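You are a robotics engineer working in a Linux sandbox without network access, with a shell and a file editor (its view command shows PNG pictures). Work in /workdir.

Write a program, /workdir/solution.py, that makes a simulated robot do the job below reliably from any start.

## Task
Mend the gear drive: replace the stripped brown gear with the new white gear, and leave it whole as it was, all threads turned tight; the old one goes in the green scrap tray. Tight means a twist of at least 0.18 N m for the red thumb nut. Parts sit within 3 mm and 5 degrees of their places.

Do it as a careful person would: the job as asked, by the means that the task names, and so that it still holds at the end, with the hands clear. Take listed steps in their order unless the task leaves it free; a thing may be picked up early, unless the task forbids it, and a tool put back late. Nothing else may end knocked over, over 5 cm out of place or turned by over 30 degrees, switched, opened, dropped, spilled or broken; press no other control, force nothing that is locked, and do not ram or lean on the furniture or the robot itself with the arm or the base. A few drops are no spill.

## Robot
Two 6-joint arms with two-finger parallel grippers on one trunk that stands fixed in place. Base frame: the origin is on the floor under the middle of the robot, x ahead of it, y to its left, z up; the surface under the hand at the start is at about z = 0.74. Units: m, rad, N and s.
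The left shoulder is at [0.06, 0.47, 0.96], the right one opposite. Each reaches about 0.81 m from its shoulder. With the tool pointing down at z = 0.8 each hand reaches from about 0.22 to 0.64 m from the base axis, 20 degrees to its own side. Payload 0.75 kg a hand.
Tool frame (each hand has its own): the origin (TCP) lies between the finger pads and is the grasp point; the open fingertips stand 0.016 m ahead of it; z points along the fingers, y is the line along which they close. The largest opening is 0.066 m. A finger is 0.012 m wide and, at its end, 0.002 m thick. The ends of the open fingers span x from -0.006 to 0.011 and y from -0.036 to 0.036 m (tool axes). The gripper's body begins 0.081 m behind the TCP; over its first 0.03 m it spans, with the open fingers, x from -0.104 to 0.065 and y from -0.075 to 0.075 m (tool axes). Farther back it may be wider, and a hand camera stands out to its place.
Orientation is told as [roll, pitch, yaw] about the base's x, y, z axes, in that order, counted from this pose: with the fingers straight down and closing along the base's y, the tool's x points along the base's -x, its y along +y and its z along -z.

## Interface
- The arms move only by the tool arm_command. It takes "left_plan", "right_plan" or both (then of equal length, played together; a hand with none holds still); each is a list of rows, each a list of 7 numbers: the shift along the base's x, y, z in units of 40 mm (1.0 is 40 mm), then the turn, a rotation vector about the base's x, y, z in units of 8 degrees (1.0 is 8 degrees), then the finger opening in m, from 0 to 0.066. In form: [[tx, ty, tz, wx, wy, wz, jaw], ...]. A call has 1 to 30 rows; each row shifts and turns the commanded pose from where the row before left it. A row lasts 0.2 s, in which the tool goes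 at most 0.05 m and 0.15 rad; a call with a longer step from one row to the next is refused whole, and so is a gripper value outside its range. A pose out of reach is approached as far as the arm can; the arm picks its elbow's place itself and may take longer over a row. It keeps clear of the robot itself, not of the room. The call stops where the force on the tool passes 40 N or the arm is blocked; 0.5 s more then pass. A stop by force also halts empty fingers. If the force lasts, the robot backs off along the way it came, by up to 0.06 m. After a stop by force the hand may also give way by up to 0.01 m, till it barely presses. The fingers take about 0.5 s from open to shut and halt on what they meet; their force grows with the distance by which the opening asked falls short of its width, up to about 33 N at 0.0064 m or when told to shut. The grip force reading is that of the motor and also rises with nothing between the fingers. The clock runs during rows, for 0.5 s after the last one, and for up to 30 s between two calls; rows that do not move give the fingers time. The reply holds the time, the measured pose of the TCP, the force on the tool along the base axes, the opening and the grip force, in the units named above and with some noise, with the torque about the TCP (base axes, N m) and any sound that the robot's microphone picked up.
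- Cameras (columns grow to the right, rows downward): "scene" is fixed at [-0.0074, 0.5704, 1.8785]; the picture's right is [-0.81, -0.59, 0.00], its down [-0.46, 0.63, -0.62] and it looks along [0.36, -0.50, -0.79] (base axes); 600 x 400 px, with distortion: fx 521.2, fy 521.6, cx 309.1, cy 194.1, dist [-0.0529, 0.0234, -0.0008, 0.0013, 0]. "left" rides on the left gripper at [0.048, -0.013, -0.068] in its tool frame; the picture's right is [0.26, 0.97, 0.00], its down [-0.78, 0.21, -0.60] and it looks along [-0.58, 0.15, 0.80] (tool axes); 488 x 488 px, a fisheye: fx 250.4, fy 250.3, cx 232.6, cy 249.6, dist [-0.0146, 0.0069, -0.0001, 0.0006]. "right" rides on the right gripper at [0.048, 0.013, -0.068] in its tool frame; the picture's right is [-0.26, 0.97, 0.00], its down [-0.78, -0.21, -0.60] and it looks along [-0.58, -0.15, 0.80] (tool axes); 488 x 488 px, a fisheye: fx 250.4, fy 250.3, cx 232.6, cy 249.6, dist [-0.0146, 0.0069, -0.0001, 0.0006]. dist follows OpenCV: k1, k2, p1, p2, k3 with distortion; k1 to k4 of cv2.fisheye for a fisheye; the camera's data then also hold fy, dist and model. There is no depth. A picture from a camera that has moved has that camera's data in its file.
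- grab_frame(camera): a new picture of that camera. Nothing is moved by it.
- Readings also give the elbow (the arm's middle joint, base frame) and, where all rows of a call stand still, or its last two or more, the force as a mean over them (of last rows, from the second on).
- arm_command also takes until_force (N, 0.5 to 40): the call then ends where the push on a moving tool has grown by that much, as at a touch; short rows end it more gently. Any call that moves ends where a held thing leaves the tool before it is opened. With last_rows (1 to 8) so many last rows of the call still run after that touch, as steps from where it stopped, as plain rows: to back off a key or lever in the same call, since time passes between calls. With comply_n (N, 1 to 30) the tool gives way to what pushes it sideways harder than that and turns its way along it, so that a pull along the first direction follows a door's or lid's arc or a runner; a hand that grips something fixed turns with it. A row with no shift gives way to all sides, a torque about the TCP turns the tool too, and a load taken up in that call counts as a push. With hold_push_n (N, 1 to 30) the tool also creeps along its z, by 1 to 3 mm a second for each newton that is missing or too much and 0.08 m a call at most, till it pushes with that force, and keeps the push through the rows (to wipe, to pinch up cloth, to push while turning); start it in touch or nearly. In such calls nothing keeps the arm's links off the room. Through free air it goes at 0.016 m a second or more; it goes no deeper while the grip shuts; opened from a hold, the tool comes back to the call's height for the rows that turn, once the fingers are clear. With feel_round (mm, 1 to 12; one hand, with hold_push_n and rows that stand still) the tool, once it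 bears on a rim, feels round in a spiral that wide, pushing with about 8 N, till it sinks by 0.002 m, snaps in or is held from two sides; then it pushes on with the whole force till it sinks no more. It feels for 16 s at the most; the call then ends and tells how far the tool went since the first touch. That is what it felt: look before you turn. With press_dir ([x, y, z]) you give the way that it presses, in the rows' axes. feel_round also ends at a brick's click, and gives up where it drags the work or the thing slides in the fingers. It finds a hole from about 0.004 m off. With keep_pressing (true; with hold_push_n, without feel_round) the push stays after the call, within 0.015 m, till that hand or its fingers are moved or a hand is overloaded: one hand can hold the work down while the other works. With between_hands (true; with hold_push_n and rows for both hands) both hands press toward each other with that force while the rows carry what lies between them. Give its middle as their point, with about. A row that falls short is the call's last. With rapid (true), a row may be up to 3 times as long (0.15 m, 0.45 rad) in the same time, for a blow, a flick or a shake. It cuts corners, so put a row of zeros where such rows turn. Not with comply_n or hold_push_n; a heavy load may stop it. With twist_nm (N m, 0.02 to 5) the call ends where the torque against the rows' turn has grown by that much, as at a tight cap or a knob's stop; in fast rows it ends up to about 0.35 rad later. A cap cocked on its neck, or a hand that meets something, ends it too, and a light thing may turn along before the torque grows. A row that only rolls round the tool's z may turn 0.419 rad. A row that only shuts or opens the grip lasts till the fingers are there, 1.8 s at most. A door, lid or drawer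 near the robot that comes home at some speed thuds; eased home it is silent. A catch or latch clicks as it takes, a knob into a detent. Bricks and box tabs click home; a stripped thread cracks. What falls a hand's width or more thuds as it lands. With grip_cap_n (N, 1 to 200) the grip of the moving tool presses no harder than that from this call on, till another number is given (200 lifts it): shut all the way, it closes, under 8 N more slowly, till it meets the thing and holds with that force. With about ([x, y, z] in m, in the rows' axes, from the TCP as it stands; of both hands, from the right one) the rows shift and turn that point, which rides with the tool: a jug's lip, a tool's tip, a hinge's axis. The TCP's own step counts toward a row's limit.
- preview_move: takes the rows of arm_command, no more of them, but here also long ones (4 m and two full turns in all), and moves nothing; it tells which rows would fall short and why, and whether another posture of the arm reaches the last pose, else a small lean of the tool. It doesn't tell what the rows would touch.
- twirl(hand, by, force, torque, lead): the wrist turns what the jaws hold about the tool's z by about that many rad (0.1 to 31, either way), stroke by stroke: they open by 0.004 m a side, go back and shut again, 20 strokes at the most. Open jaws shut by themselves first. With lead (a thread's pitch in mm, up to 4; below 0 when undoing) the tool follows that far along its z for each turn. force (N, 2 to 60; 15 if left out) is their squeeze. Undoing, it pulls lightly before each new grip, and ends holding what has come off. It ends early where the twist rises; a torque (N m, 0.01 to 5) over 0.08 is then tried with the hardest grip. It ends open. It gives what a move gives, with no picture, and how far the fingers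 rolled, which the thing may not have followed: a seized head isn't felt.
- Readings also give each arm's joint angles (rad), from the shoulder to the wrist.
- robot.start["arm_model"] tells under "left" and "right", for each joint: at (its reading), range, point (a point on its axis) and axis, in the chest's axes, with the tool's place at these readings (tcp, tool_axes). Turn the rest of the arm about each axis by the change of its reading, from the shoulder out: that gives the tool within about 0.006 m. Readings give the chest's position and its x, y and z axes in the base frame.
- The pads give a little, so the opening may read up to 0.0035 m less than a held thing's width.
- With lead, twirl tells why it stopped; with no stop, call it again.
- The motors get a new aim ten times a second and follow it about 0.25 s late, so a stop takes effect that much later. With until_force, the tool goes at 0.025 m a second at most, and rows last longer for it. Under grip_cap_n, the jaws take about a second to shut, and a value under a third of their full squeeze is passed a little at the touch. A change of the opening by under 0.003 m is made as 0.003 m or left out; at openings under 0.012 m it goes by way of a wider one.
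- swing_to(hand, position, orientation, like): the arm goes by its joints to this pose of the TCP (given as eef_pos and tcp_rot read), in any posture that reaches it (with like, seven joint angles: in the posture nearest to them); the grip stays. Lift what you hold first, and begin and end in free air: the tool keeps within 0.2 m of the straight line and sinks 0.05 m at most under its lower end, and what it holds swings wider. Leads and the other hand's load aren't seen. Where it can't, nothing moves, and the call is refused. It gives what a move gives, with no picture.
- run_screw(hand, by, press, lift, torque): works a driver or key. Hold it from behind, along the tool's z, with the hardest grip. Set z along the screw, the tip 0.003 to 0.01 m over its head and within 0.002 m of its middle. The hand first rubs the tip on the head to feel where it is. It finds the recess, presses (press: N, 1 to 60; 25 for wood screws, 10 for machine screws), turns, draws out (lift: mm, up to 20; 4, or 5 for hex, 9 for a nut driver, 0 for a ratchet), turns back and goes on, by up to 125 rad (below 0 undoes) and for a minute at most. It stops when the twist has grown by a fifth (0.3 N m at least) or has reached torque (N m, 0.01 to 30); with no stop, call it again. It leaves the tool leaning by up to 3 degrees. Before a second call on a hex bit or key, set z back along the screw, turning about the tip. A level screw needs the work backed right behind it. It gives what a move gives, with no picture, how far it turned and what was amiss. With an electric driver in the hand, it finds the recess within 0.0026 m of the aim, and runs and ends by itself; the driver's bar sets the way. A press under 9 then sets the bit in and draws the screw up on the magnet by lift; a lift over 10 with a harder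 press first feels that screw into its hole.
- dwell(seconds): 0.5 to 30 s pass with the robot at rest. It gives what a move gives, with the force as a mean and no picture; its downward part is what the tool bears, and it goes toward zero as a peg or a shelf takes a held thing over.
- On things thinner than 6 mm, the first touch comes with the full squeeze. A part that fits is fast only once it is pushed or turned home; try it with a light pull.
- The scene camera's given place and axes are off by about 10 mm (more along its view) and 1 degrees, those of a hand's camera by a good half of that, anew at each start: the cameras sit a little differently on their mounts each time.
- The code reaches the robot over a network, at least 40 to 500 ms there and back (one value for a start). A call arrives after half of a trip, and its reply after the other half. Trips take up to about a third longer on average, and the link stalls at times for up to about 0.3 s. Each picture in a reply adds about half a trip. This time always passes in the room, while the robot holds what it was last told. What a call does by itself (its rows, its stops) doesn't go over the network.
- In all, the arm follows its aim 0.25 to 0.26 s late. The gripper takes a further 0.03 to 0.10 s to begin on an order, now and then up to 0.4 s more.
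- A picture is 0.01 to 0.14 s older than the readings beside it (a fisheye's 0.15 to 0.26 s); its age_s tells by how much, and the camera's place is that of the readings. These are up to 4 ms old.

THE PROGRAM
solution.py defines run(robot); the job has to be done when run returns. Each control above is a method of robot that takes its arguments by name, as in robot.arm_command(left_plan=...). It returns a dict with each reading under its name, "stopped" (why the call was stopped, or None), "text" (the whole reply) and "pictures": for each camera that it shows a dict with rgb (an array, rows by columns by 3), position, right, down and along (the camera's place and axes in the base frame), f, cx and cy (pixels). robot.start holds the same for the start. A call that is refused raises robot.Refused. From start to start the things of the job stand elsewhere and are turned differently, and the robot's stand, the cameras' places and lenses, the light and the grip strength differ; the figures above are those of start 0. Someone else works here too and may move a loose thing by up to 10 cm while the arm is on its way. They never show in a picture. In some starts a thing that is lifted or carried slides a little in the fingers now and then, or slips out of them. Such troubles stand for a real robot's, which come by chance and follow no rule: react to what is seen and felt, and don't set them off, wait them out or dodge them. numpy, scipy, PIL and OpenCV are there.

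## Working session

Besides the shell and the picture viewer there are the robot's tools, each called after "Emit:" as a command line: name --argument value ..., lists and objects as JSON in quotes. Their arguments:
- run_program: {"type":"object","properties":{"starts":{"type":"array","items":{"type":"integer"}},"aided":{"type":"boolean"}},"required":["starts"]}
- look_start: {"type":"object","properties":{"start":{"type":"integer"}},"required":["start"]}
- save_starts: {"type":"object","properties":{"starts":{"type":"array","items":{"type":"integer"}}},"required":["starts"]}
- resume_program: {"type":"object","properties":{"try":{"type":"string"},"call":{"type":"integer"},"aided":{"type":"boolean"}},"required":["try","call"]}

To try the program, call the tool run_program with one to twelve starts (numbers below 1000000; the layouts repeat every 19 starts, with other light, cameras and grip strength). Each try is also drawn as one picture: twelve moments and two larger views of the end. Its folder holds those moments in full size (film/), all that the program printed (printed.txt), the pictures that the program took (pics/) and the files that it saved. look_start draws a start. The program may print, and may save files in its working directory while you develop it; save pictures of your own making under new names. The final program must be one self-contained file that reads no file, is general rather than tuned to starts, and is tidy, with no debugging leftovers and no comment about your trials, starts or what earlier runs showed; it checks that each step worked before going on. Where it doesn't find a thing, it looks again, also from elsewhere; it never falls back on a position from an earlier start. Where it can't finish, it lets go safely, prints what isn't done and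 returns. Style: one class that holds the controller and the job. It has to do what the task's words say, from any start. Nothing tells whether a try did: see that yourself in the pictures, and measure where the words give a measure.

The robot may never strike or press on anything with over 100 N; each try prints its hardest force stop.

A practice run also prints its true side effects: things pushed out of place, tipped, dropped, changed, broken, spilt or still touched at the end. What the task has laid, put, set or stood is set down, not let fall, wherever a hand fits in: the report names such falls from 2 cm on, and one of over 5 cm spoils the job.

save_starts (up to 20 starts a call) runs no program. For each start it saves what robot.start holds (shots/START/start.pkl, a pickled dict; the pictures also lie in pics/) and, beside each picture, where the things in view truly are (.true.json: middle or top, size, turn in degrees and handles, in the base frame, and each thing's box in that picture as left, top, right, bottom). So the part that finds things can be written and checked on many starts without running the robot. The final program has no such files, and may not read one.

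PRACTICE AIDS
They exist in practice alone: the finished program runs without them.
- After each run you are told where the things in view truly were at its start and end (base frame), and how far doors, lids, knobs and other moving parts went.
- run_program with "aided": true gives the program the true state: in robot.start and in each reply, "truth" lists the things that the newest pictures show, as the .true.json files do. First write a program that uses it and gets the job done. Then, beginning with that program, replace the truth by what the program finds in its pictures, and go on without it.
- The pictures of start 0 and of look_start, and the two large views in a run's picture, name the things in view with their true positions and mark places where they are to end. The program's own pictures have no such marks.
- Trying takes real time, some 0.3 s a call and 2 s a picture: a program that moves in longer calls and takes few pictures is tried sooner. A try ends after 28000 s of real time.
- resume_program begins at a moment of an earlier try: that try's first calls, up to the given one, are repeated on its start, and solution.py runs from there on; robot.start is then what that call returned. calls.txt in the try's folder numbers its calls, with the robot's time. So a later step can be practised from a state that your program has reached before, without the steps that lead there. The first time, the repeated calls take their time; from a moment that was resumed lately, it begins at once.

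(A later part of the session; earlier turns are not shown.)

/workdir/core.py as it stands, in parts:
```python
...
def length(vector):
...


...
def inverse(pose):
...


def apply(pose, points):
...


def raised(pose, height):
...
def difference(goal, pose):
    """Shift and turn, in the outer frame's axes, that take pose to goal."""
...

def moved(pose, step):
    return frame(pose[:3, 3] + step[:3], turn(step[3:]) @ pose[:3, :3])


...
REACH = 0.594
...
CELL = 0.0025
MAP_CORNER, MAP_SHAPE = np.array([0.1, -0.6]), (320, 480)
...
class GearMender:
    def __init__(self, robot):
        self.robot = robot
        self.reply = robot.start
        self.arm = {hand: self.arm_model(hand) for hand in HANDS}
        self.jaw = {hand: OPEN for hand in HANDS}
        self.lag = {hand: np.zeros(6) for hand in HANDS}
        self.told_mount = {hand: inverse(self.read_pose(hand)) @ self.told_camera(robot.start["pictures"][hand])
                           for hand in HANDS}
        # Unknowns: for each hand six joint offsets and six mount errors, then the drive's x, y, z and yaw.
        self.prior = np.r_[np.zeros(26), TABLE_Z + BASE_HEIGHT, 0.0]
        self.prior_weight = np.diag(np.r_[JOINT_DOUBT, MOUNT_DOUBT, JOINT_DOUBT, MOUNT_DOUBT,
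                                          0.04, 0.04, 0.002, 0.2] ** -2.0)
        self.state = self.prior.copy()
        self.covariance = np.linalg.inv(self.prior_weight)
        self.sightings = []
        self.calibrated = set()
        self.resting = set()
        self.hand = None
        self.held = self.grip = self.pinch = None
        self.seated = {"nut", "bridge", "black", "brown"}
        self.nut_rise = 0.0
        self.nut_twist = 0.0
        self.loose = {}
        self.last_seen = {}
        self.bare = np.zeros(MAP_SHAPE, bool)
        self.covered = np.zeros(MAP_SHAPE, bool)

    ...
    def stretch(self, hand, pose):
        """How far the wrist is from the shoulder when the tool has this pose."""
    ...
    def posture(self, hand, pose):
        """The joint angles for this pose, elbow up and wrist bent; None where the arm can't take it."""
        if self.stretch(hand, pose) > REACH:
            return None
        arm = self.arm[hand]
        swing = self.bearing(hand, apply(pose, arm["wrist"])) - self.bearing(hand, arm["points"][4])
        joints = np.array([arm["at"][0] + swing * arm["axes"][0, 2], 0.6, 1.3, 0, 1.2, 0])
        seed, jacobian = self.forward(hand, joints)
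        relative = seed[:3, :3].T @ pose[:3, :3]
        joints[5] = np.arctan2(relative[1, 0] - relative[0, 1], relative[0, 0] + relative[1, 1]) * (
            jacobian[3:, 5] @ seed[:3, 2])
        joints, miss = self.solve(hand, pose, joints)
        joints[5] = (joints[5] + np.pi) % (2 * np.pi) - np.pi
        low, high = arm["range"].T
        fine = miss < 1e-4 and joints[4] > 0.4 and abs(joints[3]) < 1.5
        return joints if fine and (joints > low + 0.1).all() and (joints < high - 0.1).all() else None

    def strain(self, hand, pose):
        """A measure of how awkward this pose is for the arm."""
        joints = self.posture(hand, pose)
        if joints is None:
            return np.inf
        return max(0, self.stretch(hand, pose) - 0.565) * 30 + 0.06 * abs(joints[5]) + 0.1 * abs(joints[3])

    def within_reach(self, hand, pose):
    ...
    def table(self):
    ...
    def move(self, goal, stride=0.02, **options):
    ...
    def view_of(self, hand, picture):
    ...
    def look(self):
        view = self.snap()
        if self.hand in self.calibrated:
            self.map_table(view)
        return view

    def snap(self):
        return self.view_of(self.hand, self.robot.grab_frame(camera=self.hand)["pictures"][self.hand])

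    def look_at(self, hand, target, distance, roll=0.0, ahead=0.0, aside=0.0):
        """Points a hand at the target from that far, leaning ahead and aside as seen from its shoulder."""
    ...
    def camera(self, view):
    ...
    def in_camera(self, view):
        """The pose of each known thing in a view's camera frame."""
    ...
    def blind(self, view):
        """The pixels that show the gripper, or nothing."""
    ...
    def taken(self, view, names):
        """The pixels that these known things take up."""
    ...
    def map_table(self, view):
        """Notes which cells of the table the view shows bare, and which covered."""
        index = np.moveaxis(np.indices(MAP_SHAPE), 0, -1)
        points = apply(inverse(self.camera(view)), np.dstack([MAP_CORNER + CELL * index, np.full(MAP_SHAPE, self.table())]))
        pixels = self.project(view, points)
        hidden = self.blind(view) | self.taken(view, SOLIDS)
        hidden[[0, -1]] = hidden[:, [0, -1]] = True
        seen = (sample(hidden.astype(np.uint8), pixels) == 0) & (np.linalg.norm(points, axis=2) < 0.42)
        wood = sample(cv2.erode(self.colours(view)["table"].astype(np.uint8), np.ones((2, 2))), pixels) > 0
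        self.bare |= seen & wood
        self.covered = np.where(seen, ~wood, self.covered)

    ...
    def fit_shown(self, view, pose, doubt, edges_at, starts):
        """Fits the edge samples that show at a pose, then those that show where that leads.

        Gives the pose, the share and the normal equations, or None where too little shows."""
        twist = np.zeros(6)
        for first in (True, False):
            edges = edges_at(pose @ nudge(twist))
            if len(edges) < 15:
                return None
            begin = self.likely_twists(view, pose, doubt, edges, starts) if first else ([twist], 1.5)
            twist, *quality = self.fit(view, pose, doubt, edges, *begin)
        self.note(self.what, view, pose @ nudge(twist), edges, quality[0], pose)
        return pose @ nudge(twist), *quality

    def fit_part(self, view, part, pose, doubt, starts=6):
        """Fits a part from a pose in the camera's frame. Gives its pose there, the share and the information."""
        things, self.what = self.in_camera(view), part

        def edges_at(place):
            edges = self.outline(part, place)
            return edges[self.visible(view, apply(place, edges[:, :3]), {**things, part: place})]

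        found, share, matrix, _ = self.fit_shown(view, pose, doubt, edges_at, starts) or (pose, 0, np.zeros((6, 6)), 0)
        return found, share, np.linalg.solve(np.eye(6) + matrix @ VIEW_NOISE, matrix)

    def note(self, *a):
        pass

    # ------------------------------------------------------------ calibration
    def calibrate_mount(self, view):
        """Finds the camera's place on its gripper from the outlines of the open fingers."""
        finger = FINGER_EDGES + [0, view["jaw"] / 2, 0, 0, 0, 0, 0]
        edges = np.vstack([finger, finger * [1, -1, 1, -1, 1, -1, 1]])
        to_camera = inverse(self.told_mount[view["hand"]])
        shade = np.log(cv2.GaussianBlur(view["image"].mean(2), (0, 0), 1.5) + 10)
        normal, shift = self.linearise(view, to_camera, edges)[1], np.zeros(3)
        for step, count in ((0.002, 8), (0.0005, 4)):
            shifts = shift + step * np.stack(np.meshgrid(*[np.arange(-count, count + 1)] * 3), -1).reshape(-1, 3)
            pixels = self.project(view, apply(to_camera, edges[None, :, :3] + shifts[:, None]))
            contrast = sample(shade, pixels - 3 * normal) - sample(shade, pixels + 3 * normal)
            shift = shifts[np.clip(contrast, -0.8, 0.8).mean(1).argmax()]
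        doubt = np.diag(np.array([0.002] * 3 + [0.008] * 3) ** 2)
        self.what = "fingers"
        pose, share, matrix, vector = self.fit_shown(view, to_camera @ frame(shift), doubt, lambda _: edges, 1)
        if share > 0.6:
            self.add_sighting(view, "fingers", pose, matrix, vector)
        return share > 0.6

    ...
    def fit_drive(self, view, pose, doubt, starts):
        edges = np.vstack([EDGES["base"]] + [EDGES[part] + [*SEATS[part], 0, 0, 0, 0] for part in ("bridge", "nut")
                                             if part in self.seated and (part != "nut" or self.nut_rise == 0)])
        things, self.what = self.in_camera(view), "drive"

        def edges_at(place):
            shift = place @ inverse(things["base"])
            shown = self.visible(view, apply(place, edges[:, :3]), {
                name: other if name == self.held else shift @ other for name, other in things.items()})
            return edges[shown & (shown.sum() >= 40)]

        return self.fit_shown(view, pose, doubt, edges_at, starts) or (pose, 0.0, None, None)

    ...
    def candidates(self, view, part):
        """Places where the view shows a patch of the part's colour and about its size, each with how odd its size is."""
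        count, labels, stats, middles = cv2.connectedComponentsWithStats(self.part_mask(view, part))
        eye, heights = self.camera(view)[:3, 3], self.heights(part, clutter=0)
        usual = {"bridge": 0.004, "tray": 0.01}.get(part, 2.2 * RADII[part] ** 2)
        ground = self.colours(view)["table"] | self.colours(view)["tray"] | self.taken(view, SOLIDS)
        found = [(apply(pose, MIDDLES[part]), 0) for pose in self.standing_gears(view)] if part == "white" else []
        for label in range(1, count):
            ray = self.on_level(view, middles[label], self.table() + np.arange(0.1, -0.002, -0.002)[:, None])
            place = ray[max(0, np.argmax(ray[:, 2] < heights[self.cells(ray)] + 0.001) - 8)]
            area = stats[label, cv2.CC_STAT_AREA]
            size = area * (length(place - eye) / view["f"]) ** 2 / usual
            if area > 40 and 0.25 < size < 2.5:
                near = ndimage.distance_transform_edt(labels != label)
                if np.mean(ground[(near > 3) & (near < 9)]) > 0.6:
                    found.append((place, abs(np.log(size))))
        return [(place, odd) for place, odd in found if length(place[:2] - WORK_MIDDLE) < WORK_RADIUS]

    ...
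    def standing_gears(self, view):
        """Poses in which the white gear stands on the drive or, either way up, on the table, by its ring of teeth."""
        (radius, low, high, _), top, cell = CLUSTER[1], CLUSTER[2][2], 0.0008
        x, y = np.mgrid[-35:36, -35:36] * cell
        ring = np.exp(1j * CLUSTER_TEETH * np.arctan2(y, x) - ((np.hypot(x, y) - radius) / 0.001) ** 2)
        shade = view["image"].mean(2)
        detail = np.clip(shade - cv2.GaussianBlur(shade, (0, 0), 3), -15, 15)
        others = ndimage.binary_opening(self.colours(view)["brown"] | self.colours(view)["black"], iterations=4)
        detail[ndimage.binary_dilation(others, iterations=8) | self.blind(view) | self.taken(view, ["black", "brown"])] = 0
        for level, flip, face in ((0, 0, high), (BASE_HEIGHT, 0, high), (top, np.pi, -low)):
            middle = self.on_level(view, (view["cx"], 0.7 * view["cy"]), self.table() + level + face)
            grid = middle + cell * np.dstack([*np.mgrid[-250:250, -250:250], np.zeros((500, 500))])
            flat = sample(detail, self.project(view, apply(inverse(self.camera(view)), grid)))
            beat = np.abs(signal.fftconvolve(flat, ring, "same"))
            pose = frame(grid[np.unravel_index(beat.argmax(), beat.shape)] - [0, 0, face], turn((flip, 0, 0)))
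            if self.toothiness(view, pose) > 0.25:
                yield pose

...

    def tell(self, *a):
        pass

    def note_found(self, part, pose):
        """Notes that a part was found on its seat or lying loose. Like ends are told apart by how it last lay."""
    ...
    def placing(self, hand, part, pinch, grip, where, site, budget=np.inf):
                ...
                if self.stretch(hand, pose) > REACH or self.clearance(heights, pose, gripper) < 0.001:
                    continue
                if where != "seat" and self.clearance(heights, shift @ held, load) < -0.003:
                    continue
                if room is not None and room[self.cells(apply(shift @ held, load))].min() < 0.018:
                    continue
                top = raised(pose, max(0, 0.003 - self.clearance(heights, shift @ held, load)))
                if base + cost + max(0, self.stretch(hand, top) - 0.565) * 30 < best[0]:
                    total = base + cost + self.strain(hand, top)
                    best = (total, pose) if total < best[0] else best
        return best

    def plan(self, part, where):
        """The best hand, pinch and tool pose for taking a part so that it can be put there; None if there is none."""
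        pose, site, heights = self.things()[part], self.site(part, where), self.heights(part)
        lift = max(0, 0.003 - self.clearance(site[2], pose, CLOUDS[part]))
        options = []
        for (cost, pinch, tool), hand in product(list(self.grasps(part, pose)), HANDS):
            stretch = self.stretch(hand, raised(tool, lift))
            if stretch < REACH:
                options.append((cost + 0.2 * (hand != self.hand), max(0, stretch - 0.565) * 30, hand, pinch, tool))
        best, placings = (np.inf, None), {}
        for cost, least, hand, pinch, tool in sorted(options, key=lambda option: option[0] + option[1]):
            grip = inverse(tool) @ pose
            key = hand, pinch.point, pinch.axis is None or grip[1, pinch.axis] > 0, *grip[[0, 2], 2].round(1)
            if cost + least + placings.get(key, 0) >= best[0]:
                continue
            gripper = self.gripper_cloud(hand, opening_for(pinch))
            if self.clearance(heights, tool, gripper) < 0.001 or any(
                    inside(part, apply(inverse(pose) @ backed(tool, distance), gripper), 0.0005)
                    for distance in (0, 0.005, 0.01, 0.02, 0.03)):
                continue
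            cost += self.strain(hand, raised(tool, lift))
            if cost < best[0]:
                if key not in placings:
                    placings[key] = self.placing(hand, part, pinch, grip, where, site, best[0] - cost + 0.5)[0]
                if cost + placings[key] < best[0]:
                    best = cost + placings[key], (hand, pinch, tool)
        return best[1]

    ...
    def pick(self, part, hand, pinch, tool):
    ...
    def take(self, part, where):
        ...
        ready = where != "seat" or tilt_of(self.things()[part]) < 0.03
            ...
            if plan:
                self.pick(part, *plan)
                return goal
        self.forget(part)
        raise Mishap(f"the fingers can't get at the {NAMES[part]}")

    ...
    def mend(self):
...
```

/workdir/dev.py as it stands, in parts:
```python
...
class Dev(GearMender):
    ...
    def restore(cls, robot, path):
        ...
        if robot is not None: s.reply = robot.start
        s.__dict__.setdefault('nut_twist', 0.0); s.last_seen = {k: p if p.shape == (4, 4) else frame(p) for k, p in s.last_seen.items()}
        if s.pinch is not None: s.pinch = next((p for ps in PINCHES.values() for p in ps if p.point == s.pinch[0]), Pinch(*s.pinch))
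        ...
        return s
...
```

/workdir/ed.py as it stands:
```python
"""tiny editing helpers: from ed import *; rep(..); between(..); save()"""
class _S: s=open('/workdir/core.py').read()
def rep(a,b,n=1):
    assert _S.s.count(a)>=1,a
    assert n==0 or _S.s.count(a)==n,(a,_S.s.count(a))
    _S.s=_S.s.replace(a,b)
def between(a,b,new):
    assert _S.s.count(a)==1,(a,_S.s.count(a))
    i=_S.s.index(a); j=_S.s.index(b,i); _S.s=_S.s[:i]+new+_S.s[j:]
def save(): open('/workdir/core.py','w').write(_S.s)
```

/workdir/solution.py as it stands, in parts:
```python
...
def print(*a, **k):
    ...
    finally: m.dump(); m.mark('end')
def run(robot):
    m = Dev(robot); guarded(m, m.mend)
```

```bash
cd /workdir && export OMP_NUM_THREADS=1 && python - <<'E'
from ed import *
rep('''        fine = miss < 1e-4 and joints[4] > 0.4 and abs(joints[3]) < 1.5
        return joints if fine and (joints > low + 0.1).all() and (joints < high - 0.1).all() else None
''','''        fine = miss < 1e-4 and joints[4] > 0.12 and abs(joints[3]) < 1.8
        return joints if fine and (joints > low + 0.03).all() and (joints < high - 0.03).all() else None
''')
rep('''        """A measure of how awkward this pose is for the arm."""
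        joints = self.posture(hand, pose)
        if joints is None:
            return np.inf
        return max(0, self.stretch(hand, pose) - 0.565) * 30 + 0.06 * abs(joints[5]) + 0.1 * abs(joints[3])
''','''        """How awkward this pose is for the arm; infinite where it leaves the wrist no room to move."""
        joints = self.posture(hand, pose)
        if joints is None or joints[4] < 0.3 or abs(joints[3]) > 1.5 or abs(joints[5]) > 2.8:
            return np.inf
        wrist = 0.1 * abs(joints[3]) + 2 * max(0, 0.5 - joints[4]) + 0.06 * abs(joints[5])
        return max(0, self.stretch(hand, pose) - 0.565) * 30 + wrist
''')
rep('''            cost += self.strain(hand, raised(tool, lift))
''','''            cost += max(self.strain(hand, raised(tool, height)) for height in (0, lift))
''')
rep('''                    total = base + cost + self.strain(hand, top)
''','''                    total = base + cost + max(self.strain(hand, pose), self.strain(hand, top))
''')
rep('''            if stretch < REACH:
                options.append((cost + 0.2 * (hand != self.hand), max(0, stretch - 0.565) * 30, hand, pinch, tool))
''','''            if stretch < REACH:
                cost += 0.2 * (hand != self.hand) + sum(0.4 * nearness(tool, other) for other in self.failed_picks)
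                options.append((cost, max(0, stretch - 0.565) * 30, hand, pinch, tool))
''')
rep('''def moved(pose, step):''','''def nearness(pose, other):
    """1 for equal poses, falling to 0 at 2 cm or half a radian between them."""
    return max(0, 1 - length(difference(pose, other) * [50, 50, 50, 2, 2, 2]))


def moved(pose, step):''')
rep('''                self.pick(part, *plan)
                return goal
''','''                self.failed_picks.append(plan[2])
                self.pick(part, *plan)
                self.failed_picks.clear()
                return goal
''')
rep('''        self.held = self.grip = self.pinch = None
''','''        self.held = self.grip = self.pinch = None
        self.failed_picks = []
''')
save()
E
sed -i "s/s.__dict__.setdefault('nut_twist', 0.0);/s.__dict__.setdefault('nut_twist', 0.0); s.__dict__.setdefault('failed_picks', []);/" dev.py; python t39.py 022_start55 2>&1 | cut -c1-190 | head -22; grep -n "nearness" core.py
```

```text
tray [0.6   0.033 0.738]
  plan brown->tray 1.9s ('left', (0, 0, 0.02), 'z', array([ 0.5 , -0.29, -0.81]), 'y', array([0.5 , 0.87, 0.  ]), 0.499)
 lifted [ 1.0307  0.6888  1.3859 -0.5442  0.5796  0.8958]
 pick [ 1.03  0.78  1.4  -0.64  0.49  1.01] appr [ 1.06  0.64  1.52 -0.64  0.52  1.02]
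 put [ 0.67  1.06  0.93  0.13  0.55 -0.21] tilt 0 up [ 0.67  0.97  0.93  0.12  0.63 -0.19] [ 0.67  0.93  0.91  0.11  0.7  -0.18] 0.566
tray [0.65  0.033 0.738]
  plan brown->tray 2.0s ('left', (0, 0, 0.02), 'z', array([-0.34, -0.59, -0.73]), 'y', array([ 0.87, -0.5 ,  0.  ]), 0.565)
 lifted [ 0.7052  0.9534  0.9326  0.7944  1.2174 -1.6602]
 pick [ 0.71  1.04  0.94  0.82  1.16 -1.73] appr [ 0.65  0.96  0.98  0.8   1.22 -1.74]
 put [ 0.67  1.19  0.72 -0.21  0.5   0.29] tilt 0 up [ 0.67  1.09  0.74 -0.19  0.58  0.26] [ 0.67  1.05  0.72 -0.17  0.63  0.25] 0.584
tray [0.7   0.033 0.738]
  plan brown->tray 3.0s None
tray [ 0.67  -0.037  0.738]
  plan brown->tray 2.9s ('right', (0, 0, 0.028), 'z', array([ 0.74, -0.2 , -0.64]), 'y', array([0.26, 0.97, 0.  ]), 0.535)
 lifted [ 1.1729  0.8506  1.1717 -0.9557  1.1841  1.8462]
 pick [ 1.17  0.94  1.17 -0.99  1.13  1.93] appr [ 1.24  0.87  1.2  -0.96  1.2   1.93]
 put [ 0.64  1.18  0.76 -0.26  0.34  0.32] tilt 0 up [ 0.64  1.09  0.79 -0.22  0.41  0.27] [ 0.64  1.04  0.78 -0.19  0.47  0.24] 0.58
tray [ 0.63  -0.007  0.738]
  plan brown->tray 2.1s ('right', (0, 0, 0.02), 'z', array([ 0.66, -0.17, -0.73]), 'y', array([0.26, 0.97, 0.  ]), 0.538)
 lifted [ 1.1403  0.8437  1.1487 -0.8246  1.1528  1.7509]
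 pick [ 1.14  0.93  1.15 -0.86  1.09  1.83] appr [ 1.2   0.85  1.18 -0.83  1.16  1.83]
 put [ 0.65  1.19  0.72  0.19  0.5  -0.27] tilt 0 up [ 0.65  1.09  0.74  0.17  0.57 -0.24] [ 0.65  1.05  0.73  0.15  0.63 -0.22] 0.584
73:def nearness(pose, other):
785:        nearness = np.exp(-0.5 * ((grid[:, None] - offsets[:, None]) / max(1.0, spread / 4)) ** 2)
786:        field = (strength[:, None] * nearness).max(2)
1356:                cost += 0.2 * (hand != self.hand) + sum(0.4 * nearness(tool, other) for other in self.failed_picks)
```

```bash
cd /workdir && python - <<'E'
from ed import *
rep("nearness = np.exp(-0.5 * ((grid","bells = np.exp(-0.5 * ((grid")
rep("(strength[:, None] * nearness)","(strength[:, None] * bells)")
save()
E
cat > mkfinal.py <<'E'
import re
s=open('/workdir/core.py').read()
def rep(a,b):
    global s
    assert s.count(a)==1,(a,s.count(a)); s=s.replace(a,b)
rep('''    def note(self, *a):
        pass

''','')
rep('''    def tell(self, *a):
        pass

''','')
s=re.sub(r'^ +self\.(note|tell|tell_grip)\(.*\n','',s,flags=re.M)
rep('        self.what = "fingers"\n','')
rep('things, self.what = self.in_camera(view), part','things = self.in_camera(view)')
rep('things, self.what = self.in_camera(view), "drive"','things = self.in_camera(view)')
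rep('''        view = self.snap()
''','''        view = self.view_of(self.hand, self.robot.grab_frame(camera=self.hand)["pictures"][self.hand])
''')
rep('''    def snap(self):
        return self.view_of(self.hand, self.robot.grab_frame(camera=self.hand)["pictures"][self.hand])

''','')
s+='''

def run(robot):
    GearMender(robot).mend()
'''
assert 'self.what' not in s and 'tell(' not in s
open('/workdir/solution.py','w').write(s)
for i,l in enumerate(s.split('\n')):
    if len(l)>120: print(i+1,len(l),l.strip()[:80])
E
python mkfinal.py; python -m pyflakes solution.py 2>&1 | head; python - <<'E'
import ast,re
s=open('/workdir/solution.py').read(); t=ast.parse(s)
names=[n.name for n in ast.walk(t) if isinstance(n,ast.FunctionDef)]+[x.id for n in t.body if isinstance(n,ast.Assign) for tg in n.targets for x in ast.walk(tg) if isinstance(x,ast.Name)]
print([n for n in names if len(re.findall(r'\b'+n+r'\b',s))<2])
E
```

```text
739 124 points = apply(inverse(self.camera(view)), np.dstack([MAP_CORNER + CELL * index,
991 121 """Places where the view shows a patch of the part's colour and about its size, 
1058 123 detail[ndimage.binary_dilation(others, iterations=8) | self.blind(view) | self.t
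python3.13: No module named pyflakes
['run', '__init__']
```

```bash
cd /workdir && python - <<'E'
from ed import *
rep('''        index = np.moveaxis(np.indices(MAP_SHAPE), 0, -1)
        points = apply(inverse(self.camera(view)), np.dstack([MAP_CORNER + CELL * index, np.full(MAP_SHAPE, self.table())]))
''','''        places = MAP_CORNER + CELL * np.moveaxis(np.indices(MAP_SHAPE), 0, -1)
        points = apply(inverse(self.camera(view)), np.dstack([places, np.full(MAP_SHAPE, self.table())]))
''')
rep('''"""Places where the view shows a patch of the part's colour and about its size, each with how odd its size is."""''','''"""Places where the view shows a patch of about the part's colour and size, each with how odd its size is."""''')
rep('''        detail[ndimage.binary_dilation(others, iterations=8) | self.blind(view) | self.taken(view, ["black", "brown"])] = 0
''','''        others = ndimage.binary_dilation(others, iterations=8) | self.taken(view, ["black", "brown"])
        detail[others | self.blind(view)] = 0
''')
save()
E
python mkfinal.py && python -c "import solution" && cp solution.py final_a.py
```

```text
(no output)
```

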